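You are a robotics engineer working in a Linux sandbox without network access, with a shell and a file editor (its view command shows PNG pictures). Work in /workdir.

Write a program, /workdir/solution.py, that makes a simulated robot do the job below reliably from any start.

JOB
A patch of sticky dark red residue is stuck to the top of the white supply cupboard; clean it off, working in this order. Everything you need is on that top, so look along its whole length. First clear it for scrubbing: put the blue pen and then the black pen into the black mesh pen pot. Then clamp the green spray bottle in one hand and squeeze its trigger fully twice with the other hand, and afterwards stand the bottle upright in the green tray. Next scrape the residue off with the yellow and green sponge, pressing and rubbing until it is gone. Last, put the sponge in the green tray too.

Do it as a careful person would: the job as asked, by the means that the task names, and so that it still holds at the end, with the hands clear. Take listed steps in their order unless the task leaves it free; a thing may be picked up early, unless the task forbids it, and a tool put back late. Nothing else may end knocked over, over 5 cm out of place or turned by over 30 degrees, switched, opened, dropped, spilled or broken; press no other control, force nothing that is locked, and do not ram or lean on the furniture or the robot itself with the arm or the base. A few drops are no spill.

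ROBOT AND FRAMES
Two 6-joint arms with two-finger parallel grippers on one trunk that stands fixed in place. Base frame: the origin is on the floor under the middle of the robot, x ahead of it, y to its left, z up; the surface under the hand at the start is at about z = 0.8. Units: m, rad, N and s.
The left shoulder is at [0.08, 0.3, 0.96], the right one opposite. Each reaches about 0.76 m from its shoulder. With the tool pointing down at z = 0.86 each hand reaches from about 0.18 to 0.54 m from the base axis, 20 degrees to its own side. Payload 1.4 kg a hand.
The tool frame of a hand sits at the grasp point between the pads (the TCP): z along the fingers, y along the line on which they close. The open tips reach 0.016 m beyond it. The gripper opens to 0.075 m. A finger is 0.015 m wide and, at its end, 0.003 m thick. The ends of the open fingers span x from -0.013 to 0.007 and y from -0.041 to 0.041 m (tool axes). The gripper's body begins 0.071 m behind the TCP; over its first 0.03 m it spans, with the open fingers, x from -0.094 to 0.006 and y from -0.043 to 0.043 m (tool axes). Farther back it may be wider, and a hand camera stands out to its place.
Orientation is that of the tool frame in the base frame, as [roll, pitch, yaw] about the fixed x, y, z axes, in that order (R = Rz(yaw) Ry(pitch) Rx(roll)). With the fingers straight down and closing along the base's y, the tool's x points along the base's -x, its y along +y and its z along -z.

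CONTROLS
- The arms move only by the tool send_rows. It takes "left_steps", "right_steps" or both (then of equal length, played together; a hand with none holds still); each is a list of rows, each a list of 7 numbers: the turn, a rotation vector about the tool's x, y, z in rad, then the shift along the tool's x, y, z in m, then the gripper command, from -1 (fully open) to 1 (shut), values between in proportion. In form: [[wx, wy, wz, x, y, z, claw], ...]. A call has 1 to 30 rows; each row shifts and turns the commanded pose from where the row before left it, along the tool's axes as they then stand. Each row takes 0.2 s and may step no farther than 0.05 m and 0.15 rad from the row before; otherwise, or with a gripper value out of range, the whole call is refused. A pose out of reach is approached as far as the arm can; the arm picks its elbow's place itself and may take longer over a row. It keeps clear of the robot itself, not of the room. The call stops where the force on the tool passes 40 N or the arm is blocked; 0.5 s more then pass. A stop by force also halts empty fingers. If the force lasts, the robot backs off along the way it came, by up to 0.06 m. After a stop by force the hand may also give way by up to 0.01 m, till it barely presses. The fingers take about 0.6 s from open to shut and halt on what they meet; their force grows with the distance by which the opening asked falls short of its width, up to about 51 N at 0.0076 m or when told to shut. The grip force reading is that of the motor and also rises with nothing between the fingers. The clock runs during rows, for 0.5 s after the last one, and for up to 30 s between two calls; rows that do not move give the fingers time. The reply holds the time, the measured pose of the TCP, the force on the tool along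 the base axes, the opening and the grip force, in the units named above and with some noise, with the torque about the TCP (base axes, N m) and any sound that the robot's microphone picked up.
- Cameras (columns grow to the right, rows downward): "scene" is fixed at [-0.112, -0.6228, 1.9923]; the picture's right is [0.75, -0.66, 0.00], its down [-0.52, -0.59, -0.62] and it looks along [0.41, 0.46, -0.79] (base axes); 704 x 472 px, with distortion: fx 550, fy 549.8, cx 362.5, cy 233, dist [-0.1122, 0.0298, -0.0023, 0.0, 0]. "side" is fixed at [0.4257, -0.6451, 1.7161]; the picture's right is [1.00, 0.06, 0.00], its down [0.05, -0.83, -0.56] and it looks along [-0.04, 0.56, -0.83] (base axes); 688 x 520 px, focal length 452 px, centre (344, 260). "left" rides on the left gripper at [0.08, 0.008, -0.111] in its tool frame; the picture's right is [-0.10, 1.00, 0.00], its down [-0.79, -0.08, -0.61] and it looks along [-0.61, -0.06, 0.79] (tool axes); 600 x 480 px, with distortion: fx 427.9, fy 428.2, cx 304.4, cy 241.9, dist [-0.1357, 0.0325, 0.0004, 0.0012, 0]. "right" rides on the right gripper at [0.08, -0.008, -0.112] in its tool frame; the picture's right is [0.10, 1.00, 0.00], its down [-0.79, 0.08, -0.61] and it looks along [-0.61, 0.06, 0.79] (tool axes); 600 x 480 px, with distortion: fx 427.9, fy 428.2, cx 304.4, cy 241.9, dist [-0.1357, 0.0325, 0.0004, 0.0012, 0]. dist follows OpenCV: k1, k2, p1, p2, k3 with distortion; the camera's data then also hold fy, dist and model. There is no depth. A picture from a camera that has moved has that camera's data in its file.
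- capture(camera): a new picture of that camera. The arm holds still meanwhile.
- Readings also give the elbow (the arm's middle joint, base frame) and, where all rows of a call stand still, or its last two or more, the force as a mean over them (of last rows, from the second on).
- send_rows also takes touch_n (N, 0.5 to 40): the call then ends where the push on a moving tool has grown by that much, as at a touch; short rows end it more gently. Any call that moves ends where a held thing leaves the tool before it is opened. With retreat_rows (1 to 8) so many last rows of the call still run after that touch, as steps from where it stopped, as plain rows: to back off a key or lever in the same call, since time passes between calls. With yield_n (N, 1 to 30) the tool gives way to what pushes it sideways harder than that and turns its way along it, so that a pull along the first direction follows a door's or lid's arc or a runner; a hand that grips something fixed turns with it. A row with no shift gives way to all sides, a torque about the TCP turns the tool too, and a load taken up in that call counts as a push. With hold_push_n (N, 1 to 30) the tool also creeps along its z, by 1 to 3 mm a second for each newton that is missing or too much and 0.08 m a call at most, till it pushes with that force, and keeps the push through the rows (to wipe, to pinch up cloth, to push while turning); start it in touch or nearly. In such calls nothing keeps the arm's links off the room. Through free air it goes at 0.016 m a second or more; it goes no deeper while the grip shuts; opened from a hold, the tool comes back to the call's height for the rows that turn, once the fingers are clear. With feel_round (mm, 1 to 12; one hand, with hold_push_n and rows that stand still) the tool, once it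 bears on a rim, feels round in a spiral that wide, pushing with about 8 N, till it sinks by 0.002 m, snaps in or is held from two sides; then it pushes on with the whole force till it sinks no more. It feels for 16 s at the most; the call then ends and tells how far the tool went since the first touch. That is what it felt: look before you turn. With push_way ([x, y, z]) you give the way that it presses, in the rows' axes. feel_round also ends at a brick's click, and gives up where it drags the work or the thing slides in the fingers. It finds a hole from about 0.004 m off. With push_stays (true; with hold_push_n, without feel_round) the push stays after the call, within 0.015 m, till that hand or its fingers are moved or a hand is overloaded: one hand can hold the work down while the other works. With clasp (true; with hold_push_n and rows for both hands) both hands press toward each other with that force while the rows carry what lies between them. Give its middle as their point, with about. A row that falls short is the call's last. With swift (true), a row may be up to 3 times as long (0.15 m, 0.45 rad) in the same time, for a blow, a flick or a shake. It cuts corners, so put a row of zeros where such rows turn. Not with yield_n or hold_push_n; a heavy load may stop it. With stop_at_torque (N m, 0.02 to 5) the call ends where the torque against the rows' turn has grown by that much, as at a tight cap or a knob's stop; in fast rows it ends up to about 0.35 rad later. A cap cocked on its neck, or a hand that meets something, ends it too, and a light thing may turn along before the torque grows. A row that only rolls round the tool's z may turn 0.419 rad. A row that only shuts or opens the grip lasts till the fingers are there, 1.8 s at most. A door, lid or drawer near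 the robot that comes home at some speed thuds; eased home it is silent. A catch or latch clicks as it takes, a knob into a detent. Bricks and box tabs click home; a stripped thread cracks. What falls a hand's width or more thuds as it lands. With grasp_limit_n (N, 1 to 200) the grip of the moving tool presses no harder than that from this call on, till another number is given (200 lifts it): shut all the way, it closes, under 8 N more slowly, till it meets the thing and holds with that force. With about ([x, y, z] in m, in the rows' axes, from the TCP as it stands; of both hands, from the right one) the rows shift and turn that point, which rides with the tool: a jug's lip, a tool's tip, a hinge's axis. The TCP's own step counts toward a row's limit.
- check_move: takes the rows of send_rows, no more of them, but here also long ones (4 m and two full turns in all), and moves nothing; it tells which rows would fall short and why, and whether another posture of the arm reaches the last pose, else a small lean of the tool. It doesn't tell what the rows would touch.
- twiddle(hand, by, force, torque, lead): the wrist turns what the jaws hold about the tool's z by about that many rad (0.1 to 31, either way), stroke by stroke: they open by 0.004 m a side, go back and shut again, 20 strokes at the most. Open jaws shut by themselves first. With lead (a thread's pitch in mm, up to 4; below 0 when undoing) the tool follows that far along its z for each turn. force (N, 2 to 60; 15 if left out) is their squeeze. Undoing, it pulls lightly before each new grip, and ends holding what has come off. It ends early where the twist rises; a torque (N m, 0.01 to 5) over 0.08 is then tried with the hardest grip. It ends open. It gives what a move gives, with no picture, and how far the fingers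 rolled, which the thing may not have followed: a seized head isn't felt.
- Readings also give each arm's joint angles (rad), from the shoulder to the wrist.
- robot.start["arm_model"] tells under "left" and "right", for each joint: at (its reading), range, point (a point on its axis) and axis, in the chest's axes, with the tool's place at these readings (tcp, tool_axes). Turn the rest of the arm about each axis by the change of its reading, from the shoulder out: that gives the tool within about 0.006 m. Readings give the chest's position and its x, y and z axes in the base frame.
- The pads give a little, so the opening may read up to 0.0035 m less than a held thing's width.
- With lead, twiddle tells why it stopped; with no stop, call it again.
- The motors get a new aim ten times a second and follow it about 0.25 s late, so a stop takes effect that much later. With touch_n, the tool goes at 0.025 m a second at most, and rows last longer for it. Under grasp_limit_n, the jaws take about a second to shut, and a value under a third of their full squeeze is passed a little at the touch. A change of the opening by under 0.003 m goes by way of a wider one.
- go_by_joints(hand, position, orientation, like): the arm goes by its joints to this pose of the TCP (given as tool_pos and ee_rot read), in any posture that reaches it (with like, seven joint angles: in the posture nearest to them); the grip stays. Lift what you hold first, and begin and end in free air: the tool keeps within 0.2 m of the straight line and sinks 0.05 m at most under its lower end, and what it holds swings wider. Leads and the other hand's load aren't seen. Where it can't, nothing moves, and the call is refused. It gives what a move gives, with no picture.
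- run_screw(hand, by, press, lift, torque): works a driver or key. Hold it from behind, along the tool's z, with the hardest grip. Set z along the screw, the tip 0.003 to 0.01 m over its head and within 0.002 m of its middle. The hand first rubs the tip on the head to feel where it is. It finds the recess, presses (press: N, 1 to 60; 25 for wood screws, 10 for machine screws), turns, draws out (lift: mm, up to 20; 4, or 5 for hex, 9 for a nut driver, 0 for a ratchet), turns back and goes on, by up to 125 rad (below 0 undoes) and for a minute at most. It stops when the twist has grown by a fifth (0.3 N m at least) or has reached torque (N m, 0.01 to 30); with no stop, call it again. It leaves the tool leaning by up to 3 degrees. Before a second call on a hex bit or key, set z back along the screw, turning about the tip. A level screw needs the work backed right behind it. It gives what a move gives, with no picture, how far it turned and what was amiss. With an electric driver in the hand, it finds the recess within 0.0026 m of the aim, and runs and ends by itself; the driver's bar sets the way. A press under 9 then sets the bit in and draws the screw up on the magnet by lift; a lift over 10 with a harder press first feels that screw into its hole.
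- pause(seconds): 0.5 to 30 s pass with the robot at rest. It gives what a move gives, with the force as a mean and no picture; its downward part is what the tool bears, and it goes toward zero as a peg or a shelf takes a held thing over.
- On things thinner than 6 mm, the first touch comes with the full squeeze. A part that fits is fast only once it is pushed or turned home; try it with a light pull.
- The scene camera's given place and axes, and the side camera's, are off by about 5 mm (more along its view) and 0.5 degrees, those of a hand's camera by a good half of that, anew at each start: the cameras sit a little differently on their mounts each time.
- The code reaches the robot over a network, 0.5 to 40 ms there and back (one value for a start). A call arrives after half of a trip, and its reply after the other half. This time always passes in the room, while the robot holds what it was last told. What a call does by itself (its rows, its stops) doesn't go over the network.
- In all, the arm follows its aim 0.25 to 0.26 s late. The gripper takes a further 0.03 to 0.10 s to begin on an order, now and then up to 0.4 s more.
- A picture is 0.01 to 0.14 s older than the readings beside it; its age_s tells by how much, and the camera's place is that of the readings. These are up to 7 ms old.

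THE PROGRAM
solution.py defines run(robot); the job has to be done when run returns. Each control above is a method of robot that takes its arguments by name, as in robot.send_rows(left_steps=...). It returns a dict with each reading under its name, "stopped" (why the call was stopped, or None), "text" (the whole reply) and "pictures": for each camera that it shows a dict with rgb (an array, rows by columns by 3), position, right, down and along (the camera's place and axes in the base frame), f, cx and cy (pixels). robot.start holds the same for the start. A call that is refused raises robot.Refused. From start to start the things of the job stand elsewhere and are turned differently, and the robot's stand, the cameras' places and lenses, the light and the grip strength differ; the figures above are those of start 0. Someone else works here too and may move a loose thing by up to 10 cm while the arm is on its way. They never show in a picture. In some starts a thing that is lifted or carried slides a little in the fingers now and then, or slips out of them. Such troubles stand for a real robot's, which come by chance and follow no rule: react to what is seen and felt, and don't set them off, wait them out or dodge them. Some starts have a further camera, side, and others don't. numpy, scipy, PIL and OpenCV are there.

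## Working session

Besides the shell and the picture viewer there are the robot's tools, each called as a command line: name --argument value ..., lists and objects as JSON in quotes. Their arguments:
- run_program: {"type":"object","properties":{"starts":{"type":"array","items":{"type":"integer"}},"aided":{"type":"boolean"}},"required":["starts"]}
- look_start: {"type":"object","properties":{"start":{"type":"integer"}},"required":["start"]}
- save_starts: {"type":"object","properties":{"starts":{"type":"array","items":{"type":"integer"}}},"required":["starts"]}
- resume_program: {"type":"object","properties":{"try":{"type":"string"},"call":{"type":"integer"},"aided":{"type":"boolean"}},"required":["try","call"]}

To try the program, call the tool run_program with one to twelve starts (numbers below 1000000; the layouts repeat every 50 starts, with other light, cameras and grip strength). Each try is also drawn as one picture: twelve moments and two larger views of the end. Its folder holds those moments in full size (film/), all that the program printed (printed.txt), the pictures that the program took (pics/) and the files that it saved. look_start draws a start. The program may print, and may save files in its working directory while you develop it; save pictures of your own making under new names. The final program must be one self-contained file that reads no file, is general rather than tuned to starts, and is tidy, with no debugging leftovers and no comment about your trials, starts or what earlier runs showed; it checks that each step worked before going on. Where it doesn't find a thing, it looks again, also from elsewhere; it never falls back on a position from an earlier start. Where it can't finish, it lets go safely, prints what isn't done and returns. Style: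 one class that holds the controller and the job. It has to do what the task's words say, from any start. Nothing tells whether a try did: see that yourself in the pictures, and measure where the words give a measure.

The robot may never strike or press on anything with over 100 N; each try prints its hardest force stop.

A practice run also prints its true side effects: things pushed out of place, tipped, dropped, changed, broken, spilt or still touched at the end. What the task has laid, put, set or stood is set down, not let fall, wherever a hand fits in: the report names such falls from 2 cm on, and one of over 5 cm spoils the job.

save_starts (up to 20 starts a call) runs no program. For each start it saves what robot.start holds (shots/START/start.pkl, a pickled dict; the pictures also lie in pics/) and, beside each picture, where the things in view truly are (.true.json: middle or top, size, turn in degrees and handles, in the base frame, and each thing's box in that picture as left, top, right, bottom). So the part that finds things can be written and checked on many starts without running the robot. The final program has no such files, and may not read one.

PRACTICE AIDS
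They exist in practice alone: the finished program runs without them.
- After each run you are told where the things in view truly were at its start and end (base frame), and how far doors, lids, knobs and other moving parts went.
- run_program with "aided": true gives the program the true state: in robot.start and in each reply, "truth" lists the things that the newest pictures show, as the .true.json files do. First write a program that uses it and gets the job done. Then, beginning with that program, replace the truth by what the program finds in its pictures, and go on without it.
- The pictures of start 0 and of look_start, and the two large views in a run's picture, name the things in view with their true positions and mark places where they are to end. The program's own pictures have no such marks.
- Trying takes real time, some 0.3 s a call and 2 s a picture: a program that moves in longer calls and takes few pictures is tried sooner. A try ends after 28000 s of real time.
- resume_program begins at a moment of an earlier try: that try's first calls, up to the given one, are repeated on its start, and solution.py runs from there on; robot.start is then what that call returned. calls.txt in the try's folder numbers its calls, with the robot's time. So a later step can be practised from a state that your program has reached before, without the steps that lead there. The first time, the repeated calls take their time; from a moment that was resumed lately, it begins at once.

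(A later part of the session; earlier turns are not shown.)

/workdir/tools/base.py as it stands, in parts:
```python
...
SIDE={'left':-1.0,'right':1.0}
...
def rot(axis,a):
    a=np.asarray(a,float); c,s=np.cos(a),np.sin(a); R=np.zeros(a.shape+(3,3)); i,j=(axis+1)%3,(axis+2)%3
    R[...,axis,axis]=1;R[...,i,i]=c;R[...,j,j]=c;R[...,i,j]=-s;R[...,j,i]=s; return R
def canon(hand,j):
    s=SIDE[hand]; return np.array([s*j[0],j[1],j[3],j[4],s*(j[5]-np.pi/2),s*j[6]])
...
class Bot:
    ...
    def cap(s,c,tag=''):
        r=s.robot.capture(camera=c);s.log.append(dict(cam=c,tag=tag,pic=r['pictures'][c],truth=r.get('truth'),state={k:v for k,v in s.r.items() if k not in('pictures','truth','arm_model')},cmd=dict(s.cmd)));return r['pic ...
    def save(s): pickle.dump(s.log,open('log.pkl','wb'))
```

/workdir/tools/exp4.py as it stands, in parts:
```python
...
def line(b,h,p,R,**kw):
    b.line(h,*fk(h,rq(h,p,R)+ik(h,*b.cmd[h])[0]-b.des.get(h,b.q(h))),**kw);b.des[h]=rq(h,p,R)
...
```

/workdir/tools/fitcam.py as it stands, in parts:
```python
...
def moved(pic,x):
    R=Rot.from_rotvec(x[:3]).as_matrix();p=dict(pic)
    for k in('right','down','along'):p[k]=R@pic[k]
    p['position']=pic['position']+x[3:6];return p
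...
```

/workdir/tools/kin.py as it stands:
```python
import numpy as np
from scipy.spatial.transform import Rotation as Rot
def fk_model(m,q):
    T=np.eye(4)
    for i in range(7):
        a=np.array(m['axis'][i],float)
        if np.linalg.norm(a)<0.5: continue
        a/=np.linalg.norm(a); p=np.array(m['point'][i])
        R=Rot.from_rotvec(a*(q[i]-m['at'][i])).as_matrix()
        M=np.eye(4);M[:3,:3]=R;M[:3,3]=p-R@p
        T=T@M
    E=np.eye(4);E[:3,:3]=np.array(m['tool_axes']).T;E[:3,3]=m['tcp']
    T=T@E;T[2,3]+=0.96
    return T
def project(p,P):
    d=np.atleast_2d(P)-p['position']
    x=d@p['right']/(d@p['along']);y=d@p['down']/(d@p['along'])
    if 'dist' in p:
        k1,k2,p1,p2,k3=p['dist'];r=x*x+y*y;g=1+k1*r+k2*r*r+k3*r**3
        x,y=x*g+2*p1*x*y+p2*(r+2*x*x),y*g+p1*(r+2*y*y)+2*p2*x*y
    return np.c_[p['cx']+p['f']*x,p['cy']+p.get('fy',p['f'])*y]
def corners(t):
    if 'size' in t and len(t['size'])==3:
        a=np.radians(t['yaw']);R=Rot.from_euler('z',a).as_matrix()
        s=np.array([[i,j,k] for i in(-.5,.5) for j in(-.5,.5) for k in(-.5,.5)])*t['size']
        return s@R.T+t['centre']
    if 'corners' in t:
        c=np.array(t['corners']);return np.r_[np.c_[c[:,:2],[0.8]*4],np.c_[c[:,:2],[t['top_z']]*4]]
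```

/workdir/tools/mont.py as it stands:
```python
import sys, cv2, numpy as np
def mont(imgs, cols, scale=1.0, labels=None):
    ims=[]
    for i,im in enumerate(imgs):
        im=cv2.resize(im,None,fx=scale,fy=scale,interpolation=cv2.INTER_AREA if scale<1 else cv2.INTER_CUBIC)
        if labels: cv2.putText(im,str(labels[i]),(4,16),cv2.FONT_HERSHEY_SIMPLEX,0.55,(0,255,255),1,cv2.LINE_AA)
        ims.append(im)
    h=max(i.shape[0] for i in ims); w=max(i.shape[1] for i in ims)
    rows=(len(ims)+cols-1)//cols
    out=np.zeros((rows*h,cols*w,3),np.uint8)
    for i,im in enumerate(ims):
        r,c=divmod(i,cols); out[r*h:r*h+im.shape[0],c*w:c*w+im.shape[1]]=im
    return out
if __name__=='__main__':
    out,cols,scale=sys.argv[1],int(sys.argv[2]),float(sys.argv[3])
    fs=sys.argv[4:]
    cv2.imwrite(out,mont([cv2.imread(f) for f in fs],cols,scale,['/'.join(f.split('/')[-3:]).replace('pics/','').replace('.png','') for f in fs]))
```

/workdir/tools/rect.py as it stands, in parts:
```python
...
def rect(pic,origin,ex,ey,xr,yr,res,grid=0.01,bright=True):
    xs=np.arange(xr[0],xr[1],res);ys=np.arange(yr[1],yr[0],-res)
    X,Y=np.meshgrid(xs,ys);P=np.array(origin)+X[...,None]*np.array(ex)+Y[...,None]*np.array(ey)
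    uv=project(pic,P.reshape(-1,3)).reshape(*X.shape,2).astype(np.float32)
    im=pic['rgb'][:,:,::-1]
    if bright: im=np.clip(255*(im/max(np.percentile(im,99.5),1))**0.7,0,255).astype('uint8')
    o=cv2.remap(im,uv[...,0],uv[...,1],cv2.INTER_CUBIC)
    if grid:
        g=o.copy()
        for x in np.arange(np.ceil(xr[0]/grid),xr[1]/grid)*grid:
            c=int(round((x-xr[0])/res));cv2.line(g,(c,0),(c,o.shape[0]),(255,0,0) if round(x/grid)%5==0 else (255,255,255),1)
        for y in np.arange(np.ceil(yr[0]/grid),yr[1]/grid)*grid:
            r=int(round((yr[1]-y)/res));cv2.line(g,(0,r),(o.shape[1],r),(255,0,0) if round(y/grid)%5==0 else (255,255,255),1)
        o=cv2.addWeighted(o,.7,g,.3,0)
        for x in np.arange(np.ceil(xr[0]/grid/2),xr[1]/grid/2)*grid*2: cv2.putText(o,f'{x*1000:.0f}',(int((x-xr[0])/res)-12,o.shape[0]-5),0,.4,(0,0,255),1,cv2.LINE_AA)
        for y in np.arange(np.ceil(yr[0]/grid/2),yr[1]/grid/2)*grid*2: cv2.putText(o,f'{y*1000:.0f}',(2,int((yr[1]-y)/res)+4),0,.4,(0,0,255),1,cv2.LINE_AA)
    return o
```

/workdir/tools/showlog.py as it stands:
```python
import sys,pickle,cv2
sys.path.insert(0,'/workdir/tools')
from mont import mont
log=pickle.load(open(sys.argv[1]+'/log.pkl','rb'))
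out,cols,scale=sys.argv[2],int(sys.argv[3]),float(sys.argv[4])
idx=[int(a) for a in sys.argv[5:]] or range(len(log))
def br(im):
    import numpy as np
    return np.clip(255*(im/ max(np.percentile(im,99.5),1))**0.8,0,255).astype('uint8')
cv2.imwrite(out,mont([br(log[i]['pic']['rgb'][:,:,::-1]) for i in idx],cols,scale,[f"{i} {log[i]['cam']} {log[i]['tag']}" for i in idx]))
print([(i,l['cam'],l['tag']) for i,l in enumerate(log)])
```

View /workdir/view/a.png

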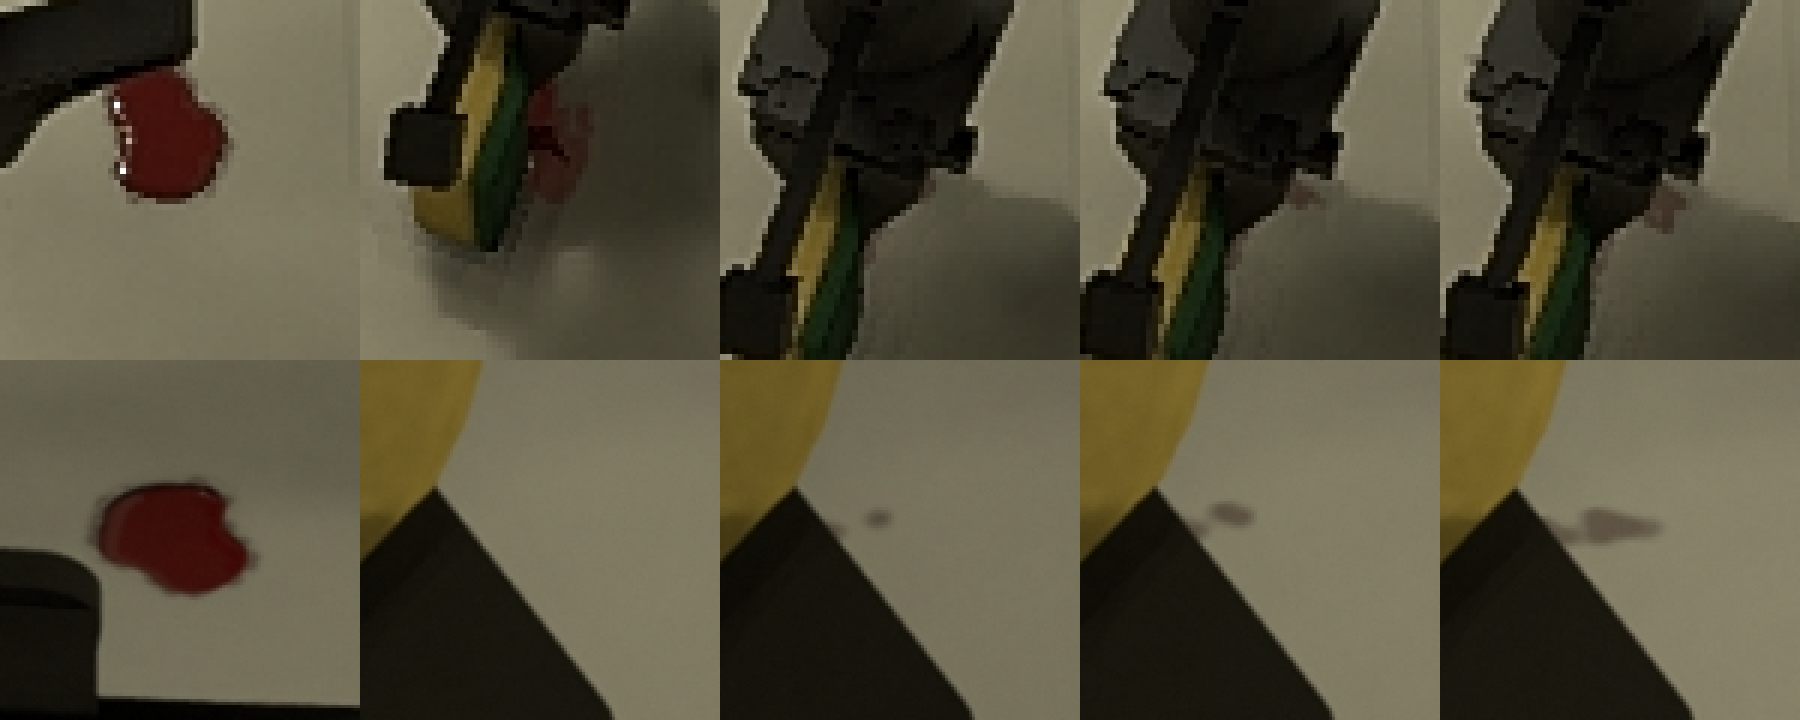

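View /workdir/runs/010_start0/film.png

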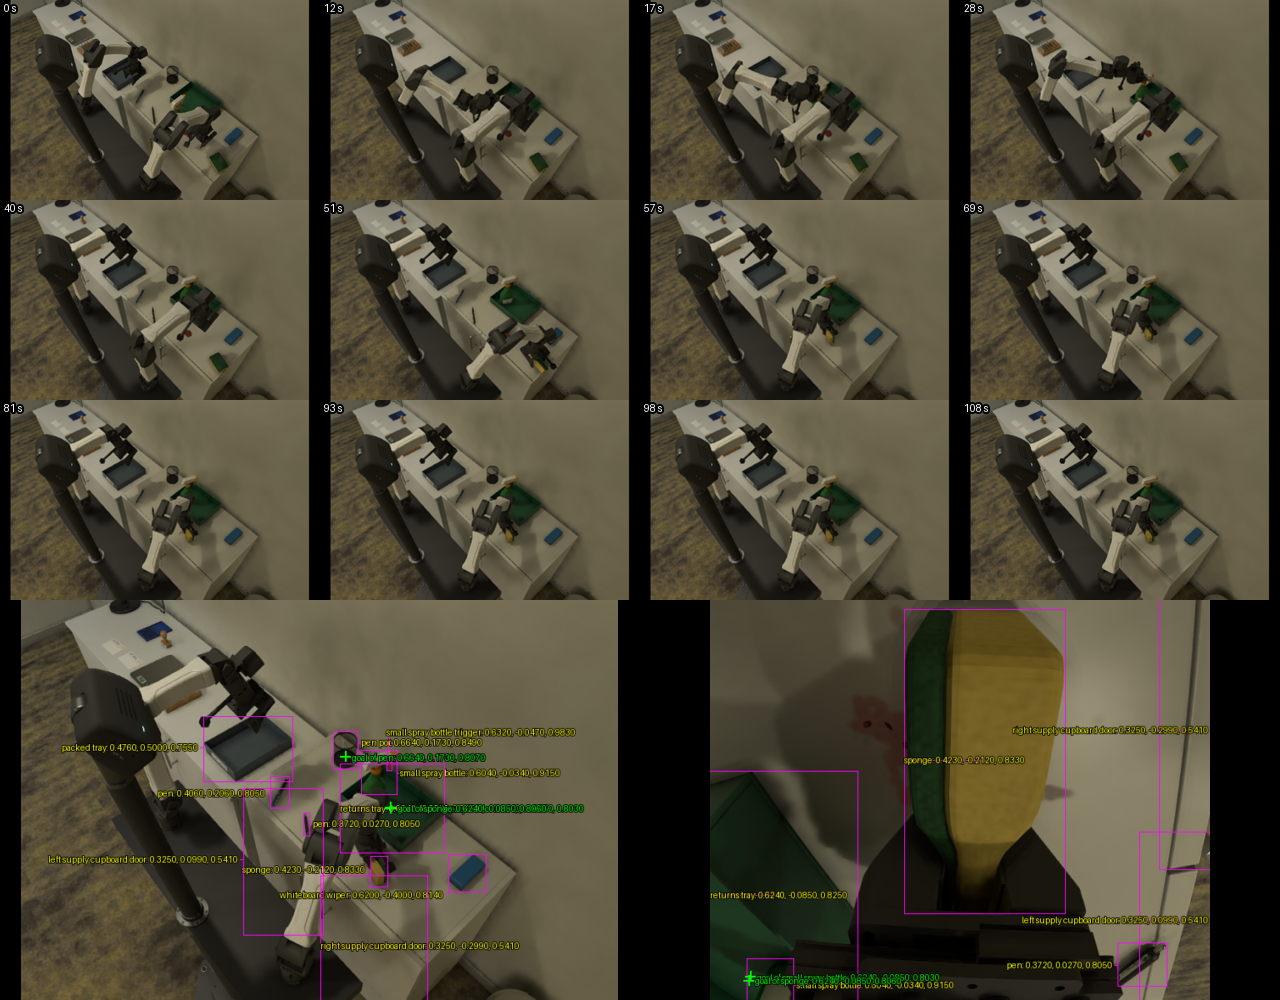

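```bash
cd /workdir; python3 tools/showlog.py runs/005_start3 view/c.png 6 0.53 $(seq 0 23) >/dev/null; python3 - <<'E'
import pickle,sys,numpy as np
sys.path.insert(0,'tools');from base import *
np.set_printoptions(precision=2,suppress=True,linewidth=200)
L=pickle.load(open('runs/005_start3/log.pkl','rb'))
for i,l in enumerate(L[:24]):
    if l['cam'] in SIDE: print(i,l['cam'],canon(l['cam'],l['state'][l['cam']+'_joint angles']),l['pic']['position'],l['pic']['along'])
print({k:(v if k!='rgb' else v.shape) for k,v in L[3]['pic'].items()})
print(L[3]['state'])
E
```

```text
0 left [-0.01  0.47  1.63  1.05 -0.01  0.01] [0.32 0.31 1.  ] [ 0.61 -0.06 -0.79]
1 right [-0.01  0.47  1.63  1.06  0.01 -0.01] [ 0.31 -0.31  1.  ] [ 0.6   0.05 -0.8 ]
4 left [ 0.61 -0.58  1.96  1.33  0.13  0.03] [0.09 0.33 1.12] [ 0.82  0.35 -0.45]
5 left [-0.28 -0.46  2.34  0.57  0.05 -0.72] [0.19 0.18 1.02] [ 0.95  0.06 -0.31]
6 left [-0.98  0.02  1.46  1.32 -0.26 -0.22] [0.16 0.14 1.14] [ 0.69 -0.53 -0.5 ]
7 left [-0.8  -0.12  1.97  1.2  -1.1   0.6 ] [0.22 0.25 1.17] [ 0.75 -0.02 -0.66]
8 left [-0.8  -0.46  2.23  1.   -0.97  1.73] [0.27 0.25 1.21] [ 0.37  0.08 -0.93]
9 left [ 0.18 -0.14  2.2   0.46  0.02  0.96] [0.29 0.45 1.02] [ 0.78 -0.42 -0.46]
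10 left [0.89 0.27 1.93 1.42 0.84 1.87] [0.2  0.53 0.92] [ 0.59 -0.81  0.02]
11 left [-0.07 -0.21  2.19  1.05  1.06  1.06] [0.24 0.29 0.97] [ 0.16 -0.98  0.13]
12 left [-0.47  0.74  1.1   0.4   0.39  1.06] [0.58 0.12 1.  ] [ 0.12 -0.98 -0.13]
13 left [-0.92  0.64  0.61  1.16 -0.6   1.78] [0.44 0.02 1.29] [ 0.29 -0.43 -0.86]
14 left [ 0.43 -0.57  1.55  1.44 -0.25  1.69] [0.12 0.47 1.31] [ 0.62 -0.14 -0.77]
15 left [ 0.14  0.81  1.03  1.43  1.26 -0.  ] [0.39 0.3  1.05] [ 0.68 -0.68 -0.26]
16 left [ 0.19 -0.1   2.31  0.7   1.19 -0.08] [0.19 0.27 1.01] [ 0.79 -0.6  -0.14]
17 left [ 0.95 -0.43  2.18  1.04  1.2  -1.31] [0.2  0.34 1.22] [ 0.72  0.09 -0.69]
18 left [ 0.26  0.16  1.84  0.27  1.28 -1.75] [0.37 0.29 1.2 ] [ 0.72 -0.42 -0.56]
19 left [-0.43  0.63  0.7   1.21  0.7  -1.75] [0.4  0.   1.27] [ 0.46 -0.26 -0.85]
20 left [ 0.01 -0.56  1.75  1.24 -0.24 -1.89] [0.27 0.2  1.24] [ 0.3   0.77 -0.56]
21 right [-0.7  -0.56  2.39  0.83 -0.49 -0.72] [ 0.13 -0.42  0.99] [ 0.95  0.2  -0.24]
22 right [-0.85 -0.01  2.23  1.28 -1.16  0.1 ] [ 0.17 -0.34  1.08] [ 0.85  0.13 -0.51]
23 right [-0.    0.48  1.62  0.92 -1.18  0.53] [ 0.34 -0.23  1.07] [ 0.62  0.63 -0.47]
{'position': array([0.07, 0.92, 2.26]), 'right': array([-0.93, -0.37,  0.  ]), 'down': array([-0.3 ,  0.75, -0.59]), 'along': array([ 0.22, -0.55, -0.81]), 'f': 714.3, 'cx': 344.0, 'cy': 260.0, 'age_s': 0.03, 'rgb': (520, 688, 3)}
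{'stopped': None, 'text': "time: 5.4\nleft_tool_pos: [0.158, 0.5485, 1.1596]\nleft_ee_rot: [3.141, 0.932, -1.939]\nleft_ft_force: [2.9, 0.4, 4.7]\nleft_torque: [-0.08, 0.03, 0.05]\nleft_opening: 0.0749\nleft_grasp_force: 0.1\nleft_joint angles: [-1.19, -0.494, 0.0, 1.689, 1.016, 1.581, 0.007]\nleft_elbow: [0.0191, 0.2024, 1.1918]\nright_tool_pos: [0.1569, -0.5491, 1.1598]\nright_ee_rot: [-3.14, 0.937, 1.936]\nright_ft_force: [1.1, -0.5, 0.4]\nright_torque: [-0.01, 0.02, -0.07]\nright_opening: 0.075\nright_grasp_force: 0.1\nright_joint angles: [-1.197, -0.497, 0.0, 1.693, 1.011, 1.58, 0.005]\nright_elbow: [0.0196, -0.2016, 1.1921]\nleft joints allow a turn about the tool's z of: [2.094, -2.094]\nright joints allow a turn about the tool's z of: [2.094, -2.094]\nchest position: [-0.0001, 0.0001, 0.96]\nchest axes: [[1.0, 0.0, 0.0], [0.0, 1.0, 0.0], [0.0, 0.0, 1.0]]", 'time': 5.4, 'left_tool_pos': [0.158, 0.5485, 1.1596], 'left_ee_rot': [3.141, 0.932, -1.939], 'left_ft_force': [2.9, 0.4, 4.7], 'left_torque': [-0.08, 0.03, 0.05], 'left_opening': 0.0749, 'left_grasp_force': 0.1, 'left_joint angles': [-1.19, -0.494, 0.0, 1.689, 1.016, 1.581, 0.007], 'left_elbow': [0.0191, 0.2024, 1.1918], 'right_tool_pos': [0.1569, -0.5491, 1.1598], 'right_ee_rot': [-3.14, 0.937, 1.936], 'right_ft_force': [1.1, -0.5, 0.4], 'right_torque': [-0.01, 0.02, -0.07], 'right_opening': 0.075, 'right_grasp_force': 0.1, 'right_joint angles': [-1.197, -0.497, 0.0, 1.693, 1.011, 1.58, 0.005], 'right_elbow': [0.0196, -0.2016, 1.1921], "left joints allow a turn about the tool's z of": [2.094, -2.094], "right joints allow a turn about the tool's z of": [2.094, -2.094], 'chest position': [-0.0001, 0.0001, 0.96], 'chest axes': [[1.0, 0.0, 0.0], [0.0, 1.0, 0.0], [0.0, 0.0, 1.0]]}
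```

View /workdir/view/c.png

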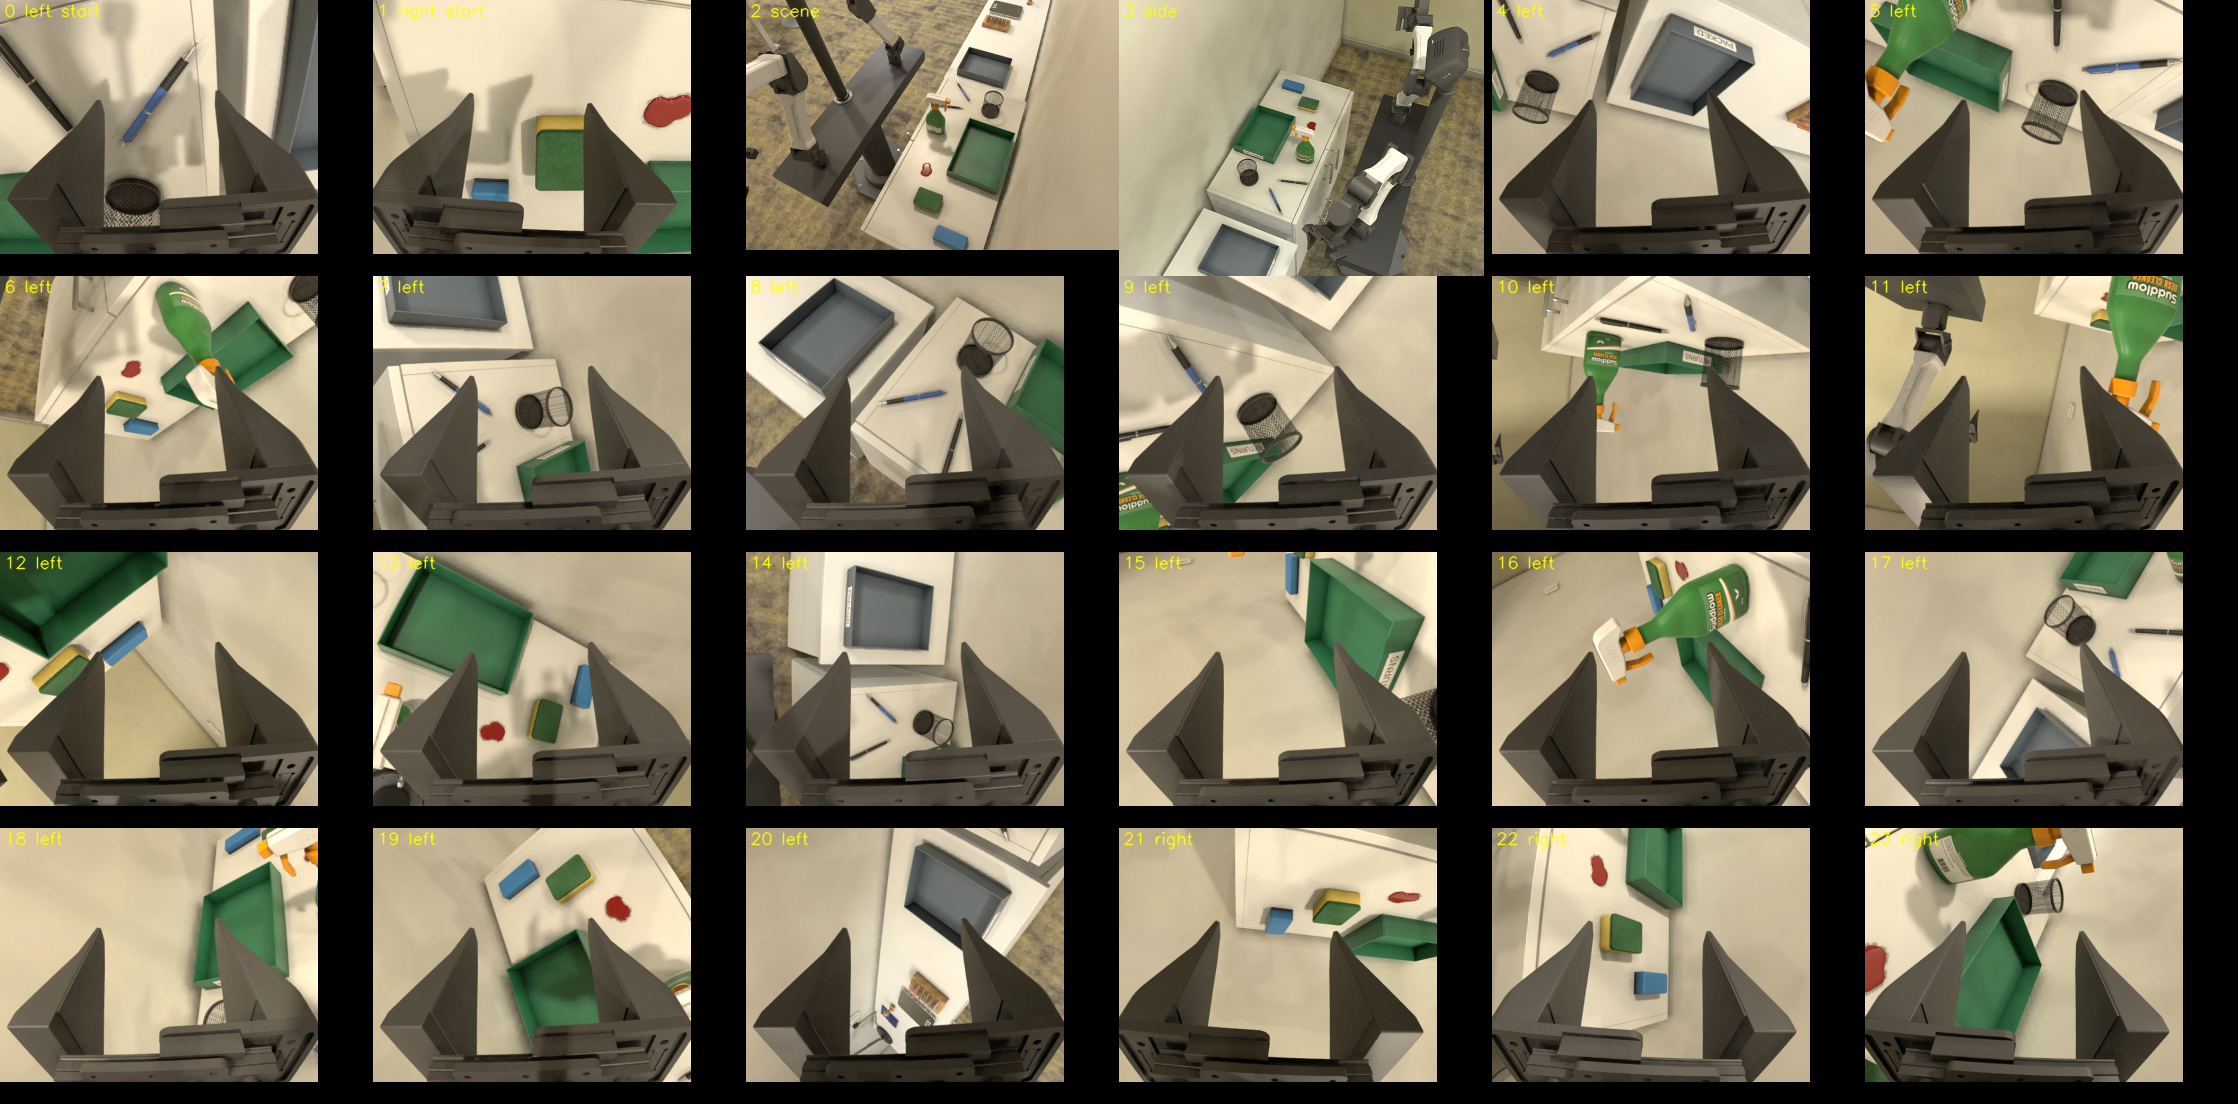

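```bash
cd /workdir; cat > /tmp/r.py <<'E'
import sys;sys.path.insert(0,'tools')
from fitcam import *
from rect import rect
ims=[]
run='005_start3'
log=pickle.load(open(f'runs/{run}/log.pkl','rb'));fit=pickle.load(open(f'view/fit_{run}.pkl','rb'))
T=json.load(open('shots/3/pics/000_scene.true.json'))['things']
pens=[t for t in T if t['name']=='pen'];print(pens)
for i,k in((0,0),(8,0),(5,0),(8,1),(10,1),(0,1)):
    t=pens[k];R=rot(2,np.radians(t['yaw']))
    ims.append(rect(moved(log[i]['pic'],fit[i]),t['centre'],R[:,0],R[:,1],(-.09,.09),(-0.025,0.025),0.0002,grid=0.01))
cv2.imwrite('view/a.png',mont(ims,2))
E
python3 /tmp/r.py; python3 tools/mont.py view/b.png 6 0.53 shots/{1,2,4,5,6,7,10,11,12,13,14,15}/pics/000_left.png shots/{1,2,4,5,6,7,10,11,12,13,14,15}/pics/000_right.png
```

```text
[{'name': 'pen', 'centre': [0.436, 0.287, 0.805], 'size': [0.142, 0.012, 0.01], 'yaw': 137.0, 'tilt': 0, 'foot_top_z': [0.8, 0.81], 'box': [398, 157, 423, 193]}, {'name': 'pen', 'centre': [0.403, 0.172, 0.805], 'size': [0.142, 0.012, 0.01], 'yaw': 14.0, 'tilt': 0, 'foot_top_z': [0.8, 0.81], 'box': [365, 197, 411, 205]}]
```

View /workdir/view/a.png

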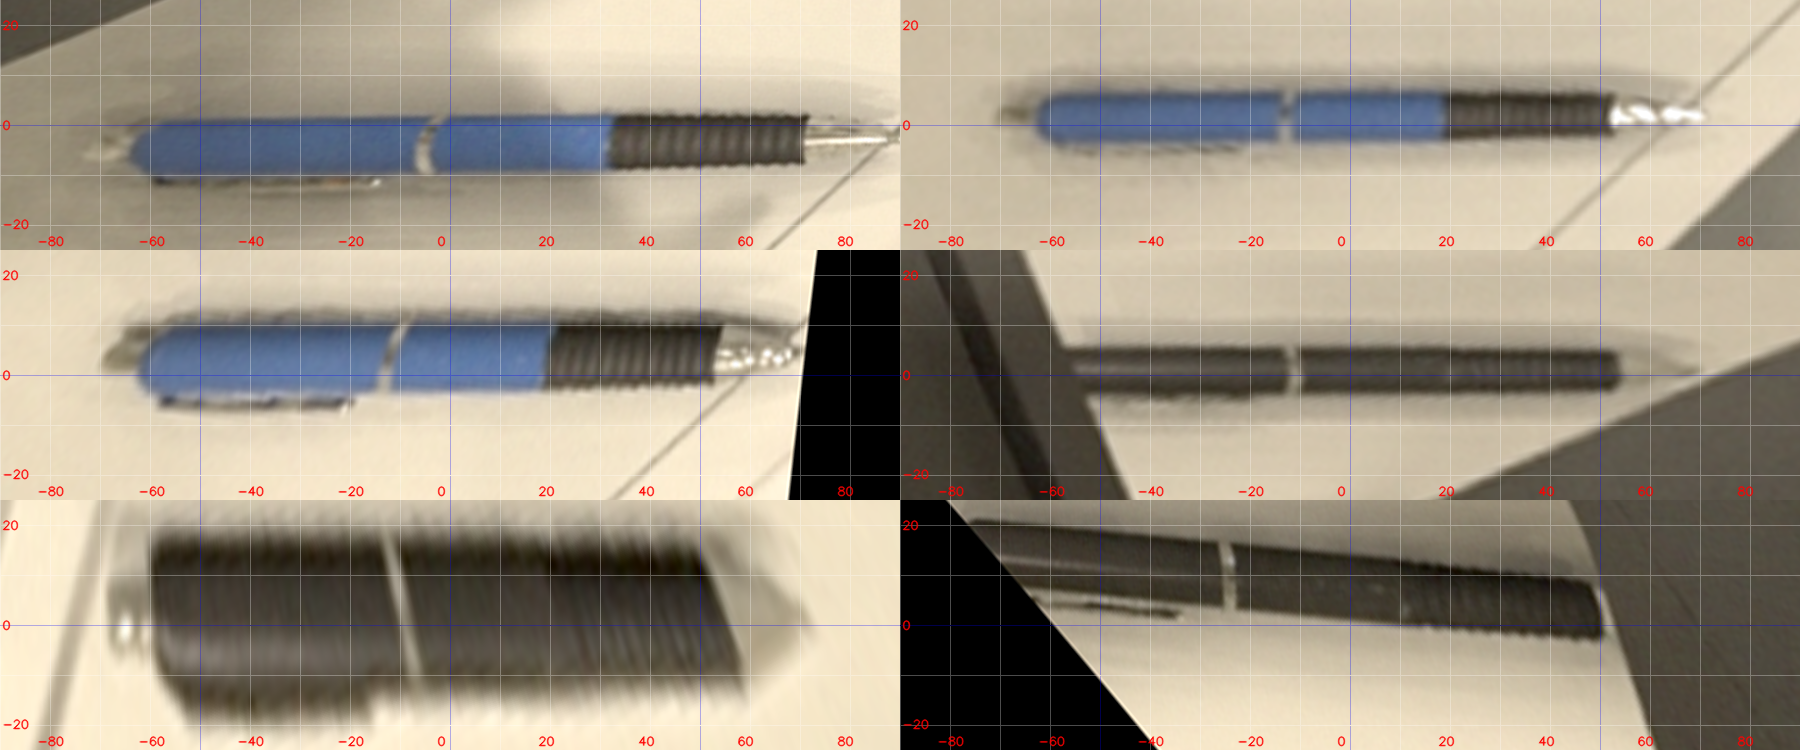

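View /workdir/view/b.png

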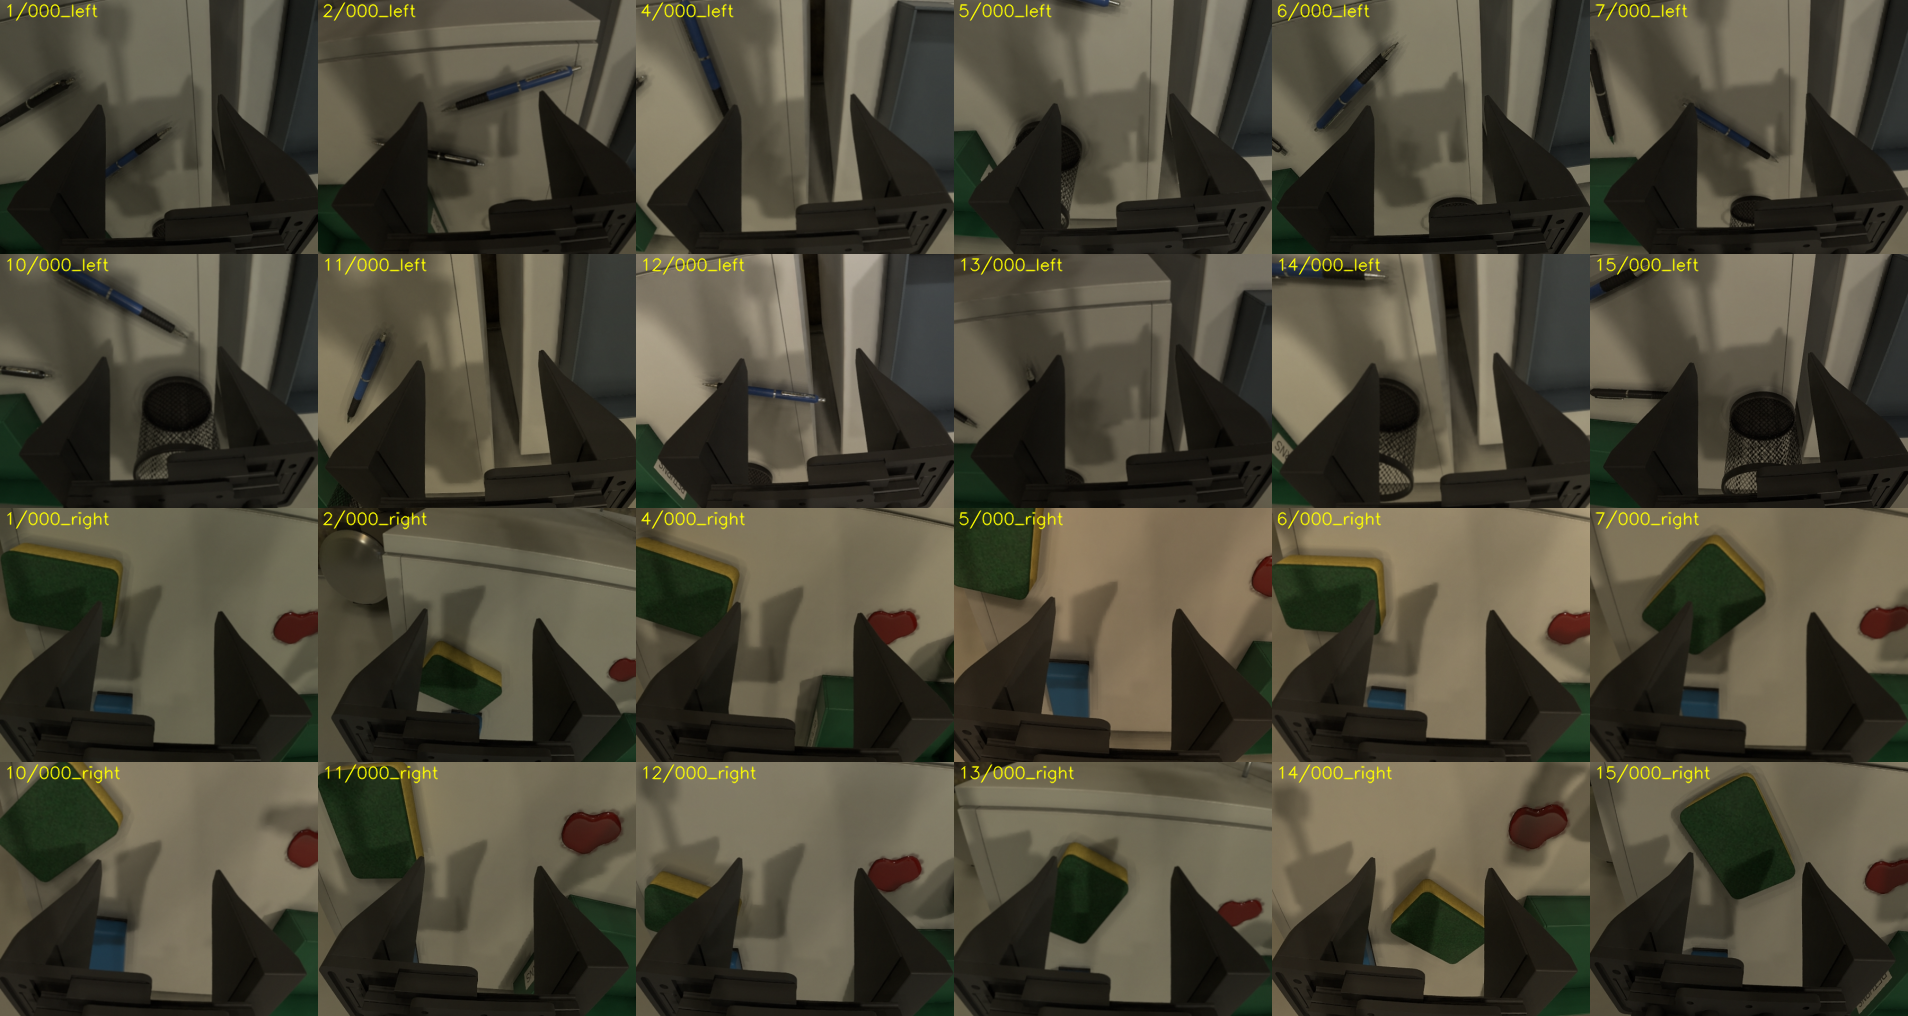

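```bash
cd /workdir; cat > /tmp/r.py <<'E'
import sys;sys.path.insert(0,'tools')
from fitcam import *
from rect import rect
A={}
for s in range(30):
    st=pickle.load(open(f'shots/{s}/start.pkl','rb'))
    for h in SIDE:
        pic=st['pictures'][h];p=np.array(st[h+'_tool_pos']);R=Rot.from_euler('xyz',st[h+'_ee_rot']).as_matrix()
        if s<3: print(h,(R.T@(pic['position']-p)).round(4),(R.T@pic['along']).round(3),(R.T@pic['right']).round(3),pic['f'],pic['cx'],pic['cy'],pic['rgb'].shape,st[h+'_opening'])
        A.setdefault((h,0),[]).append(rect(pic,p+R@[0.006,0,0],R[:,1],R[:,2],(-.09,.09),(-0.08,0.03),0.0002,grid=0))
        for k in(-1,1): A.setdefault((h,k),[]).append(rect(pic,p+R@[0,k*0.0375,0],R[:,0],R[:,2],(-.1,.02),(-0.08,0.03),0.0002,grid=0))
def g(o,xr,yr,res=.0002):
    o=o.astype('uint8');
    for x in np.arange(xr[0],xr[1],.01): c=int(round((x-xr[0])/res));cv2.line(o,(c,0),(c,o.shape[0]),(255,0,0),1);cv2.putText(o,f'{x*1000:.0f}',(c-12,o.shape[0]-5),0,.4,(0,255,255),1)
    for y in np.arange(yr[0],yr[1],.01): r=int(round((yr[1]-y)/res));cv2.line(o,(0,r),(o.shape[1],r),(255,0,0),1);cv2.putText(o,f'{y*1000:.0f}',(2,r),0,.4,(0,255,255),1)
    return o
cv2.imwrite('view/a.png',np.vstack([np.hstack([g(np.median(A[h,0],0),(-.09,.09),(-.08,.03))]+[g(np.median(A[h,k],0),(-.1,.02),(-.08,.03)) for k in(-1,1)]) for h in SIDE]))
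E
python3 /tmp/r.py
```

```text
left [ 0.0805  0.0077 -0.1119] [-0.608 -0.061  0.792] [-0.098  0.995  0.001] 427.9 304.4 241.9 (480, 600, 3) 0.0751
right [ 0.0801 -0.0087 -0.1122] [-0.609  0.058  0.791] [0.099 0.995 0.003] 427.9 304.4 241.9 (480, 600, 3) 0.075
left [ 0.0797  0.0075 -0.112 ] [-0.609 -0.061  0.791] [-0.098  0.995  0.001] 427.9 304.4 241.9 (480, 600, 3) 0.0753
right [ 0.0792 -0.0074 -0.1124] [-0.609  0.059  0.791] [0.098 0.995 0.   ] 427.9 304.4 241.9 (480, 600, 3) 0.075
left [ 0.0793  0.0076 -0.1119] [-0.608 -0.062  0.792] [-0.1    0.995  0.   ] 427.9 304.4 241.9 (480, 600, 3) 0.0749
right [ 0.0776 -0.0071 -0.1098] [-0.61   0.059  0.79 ] [ 0.096  0.995 -0.   ] 427.9 304.4 241.9 (480, 600, 3) 0.0752
```

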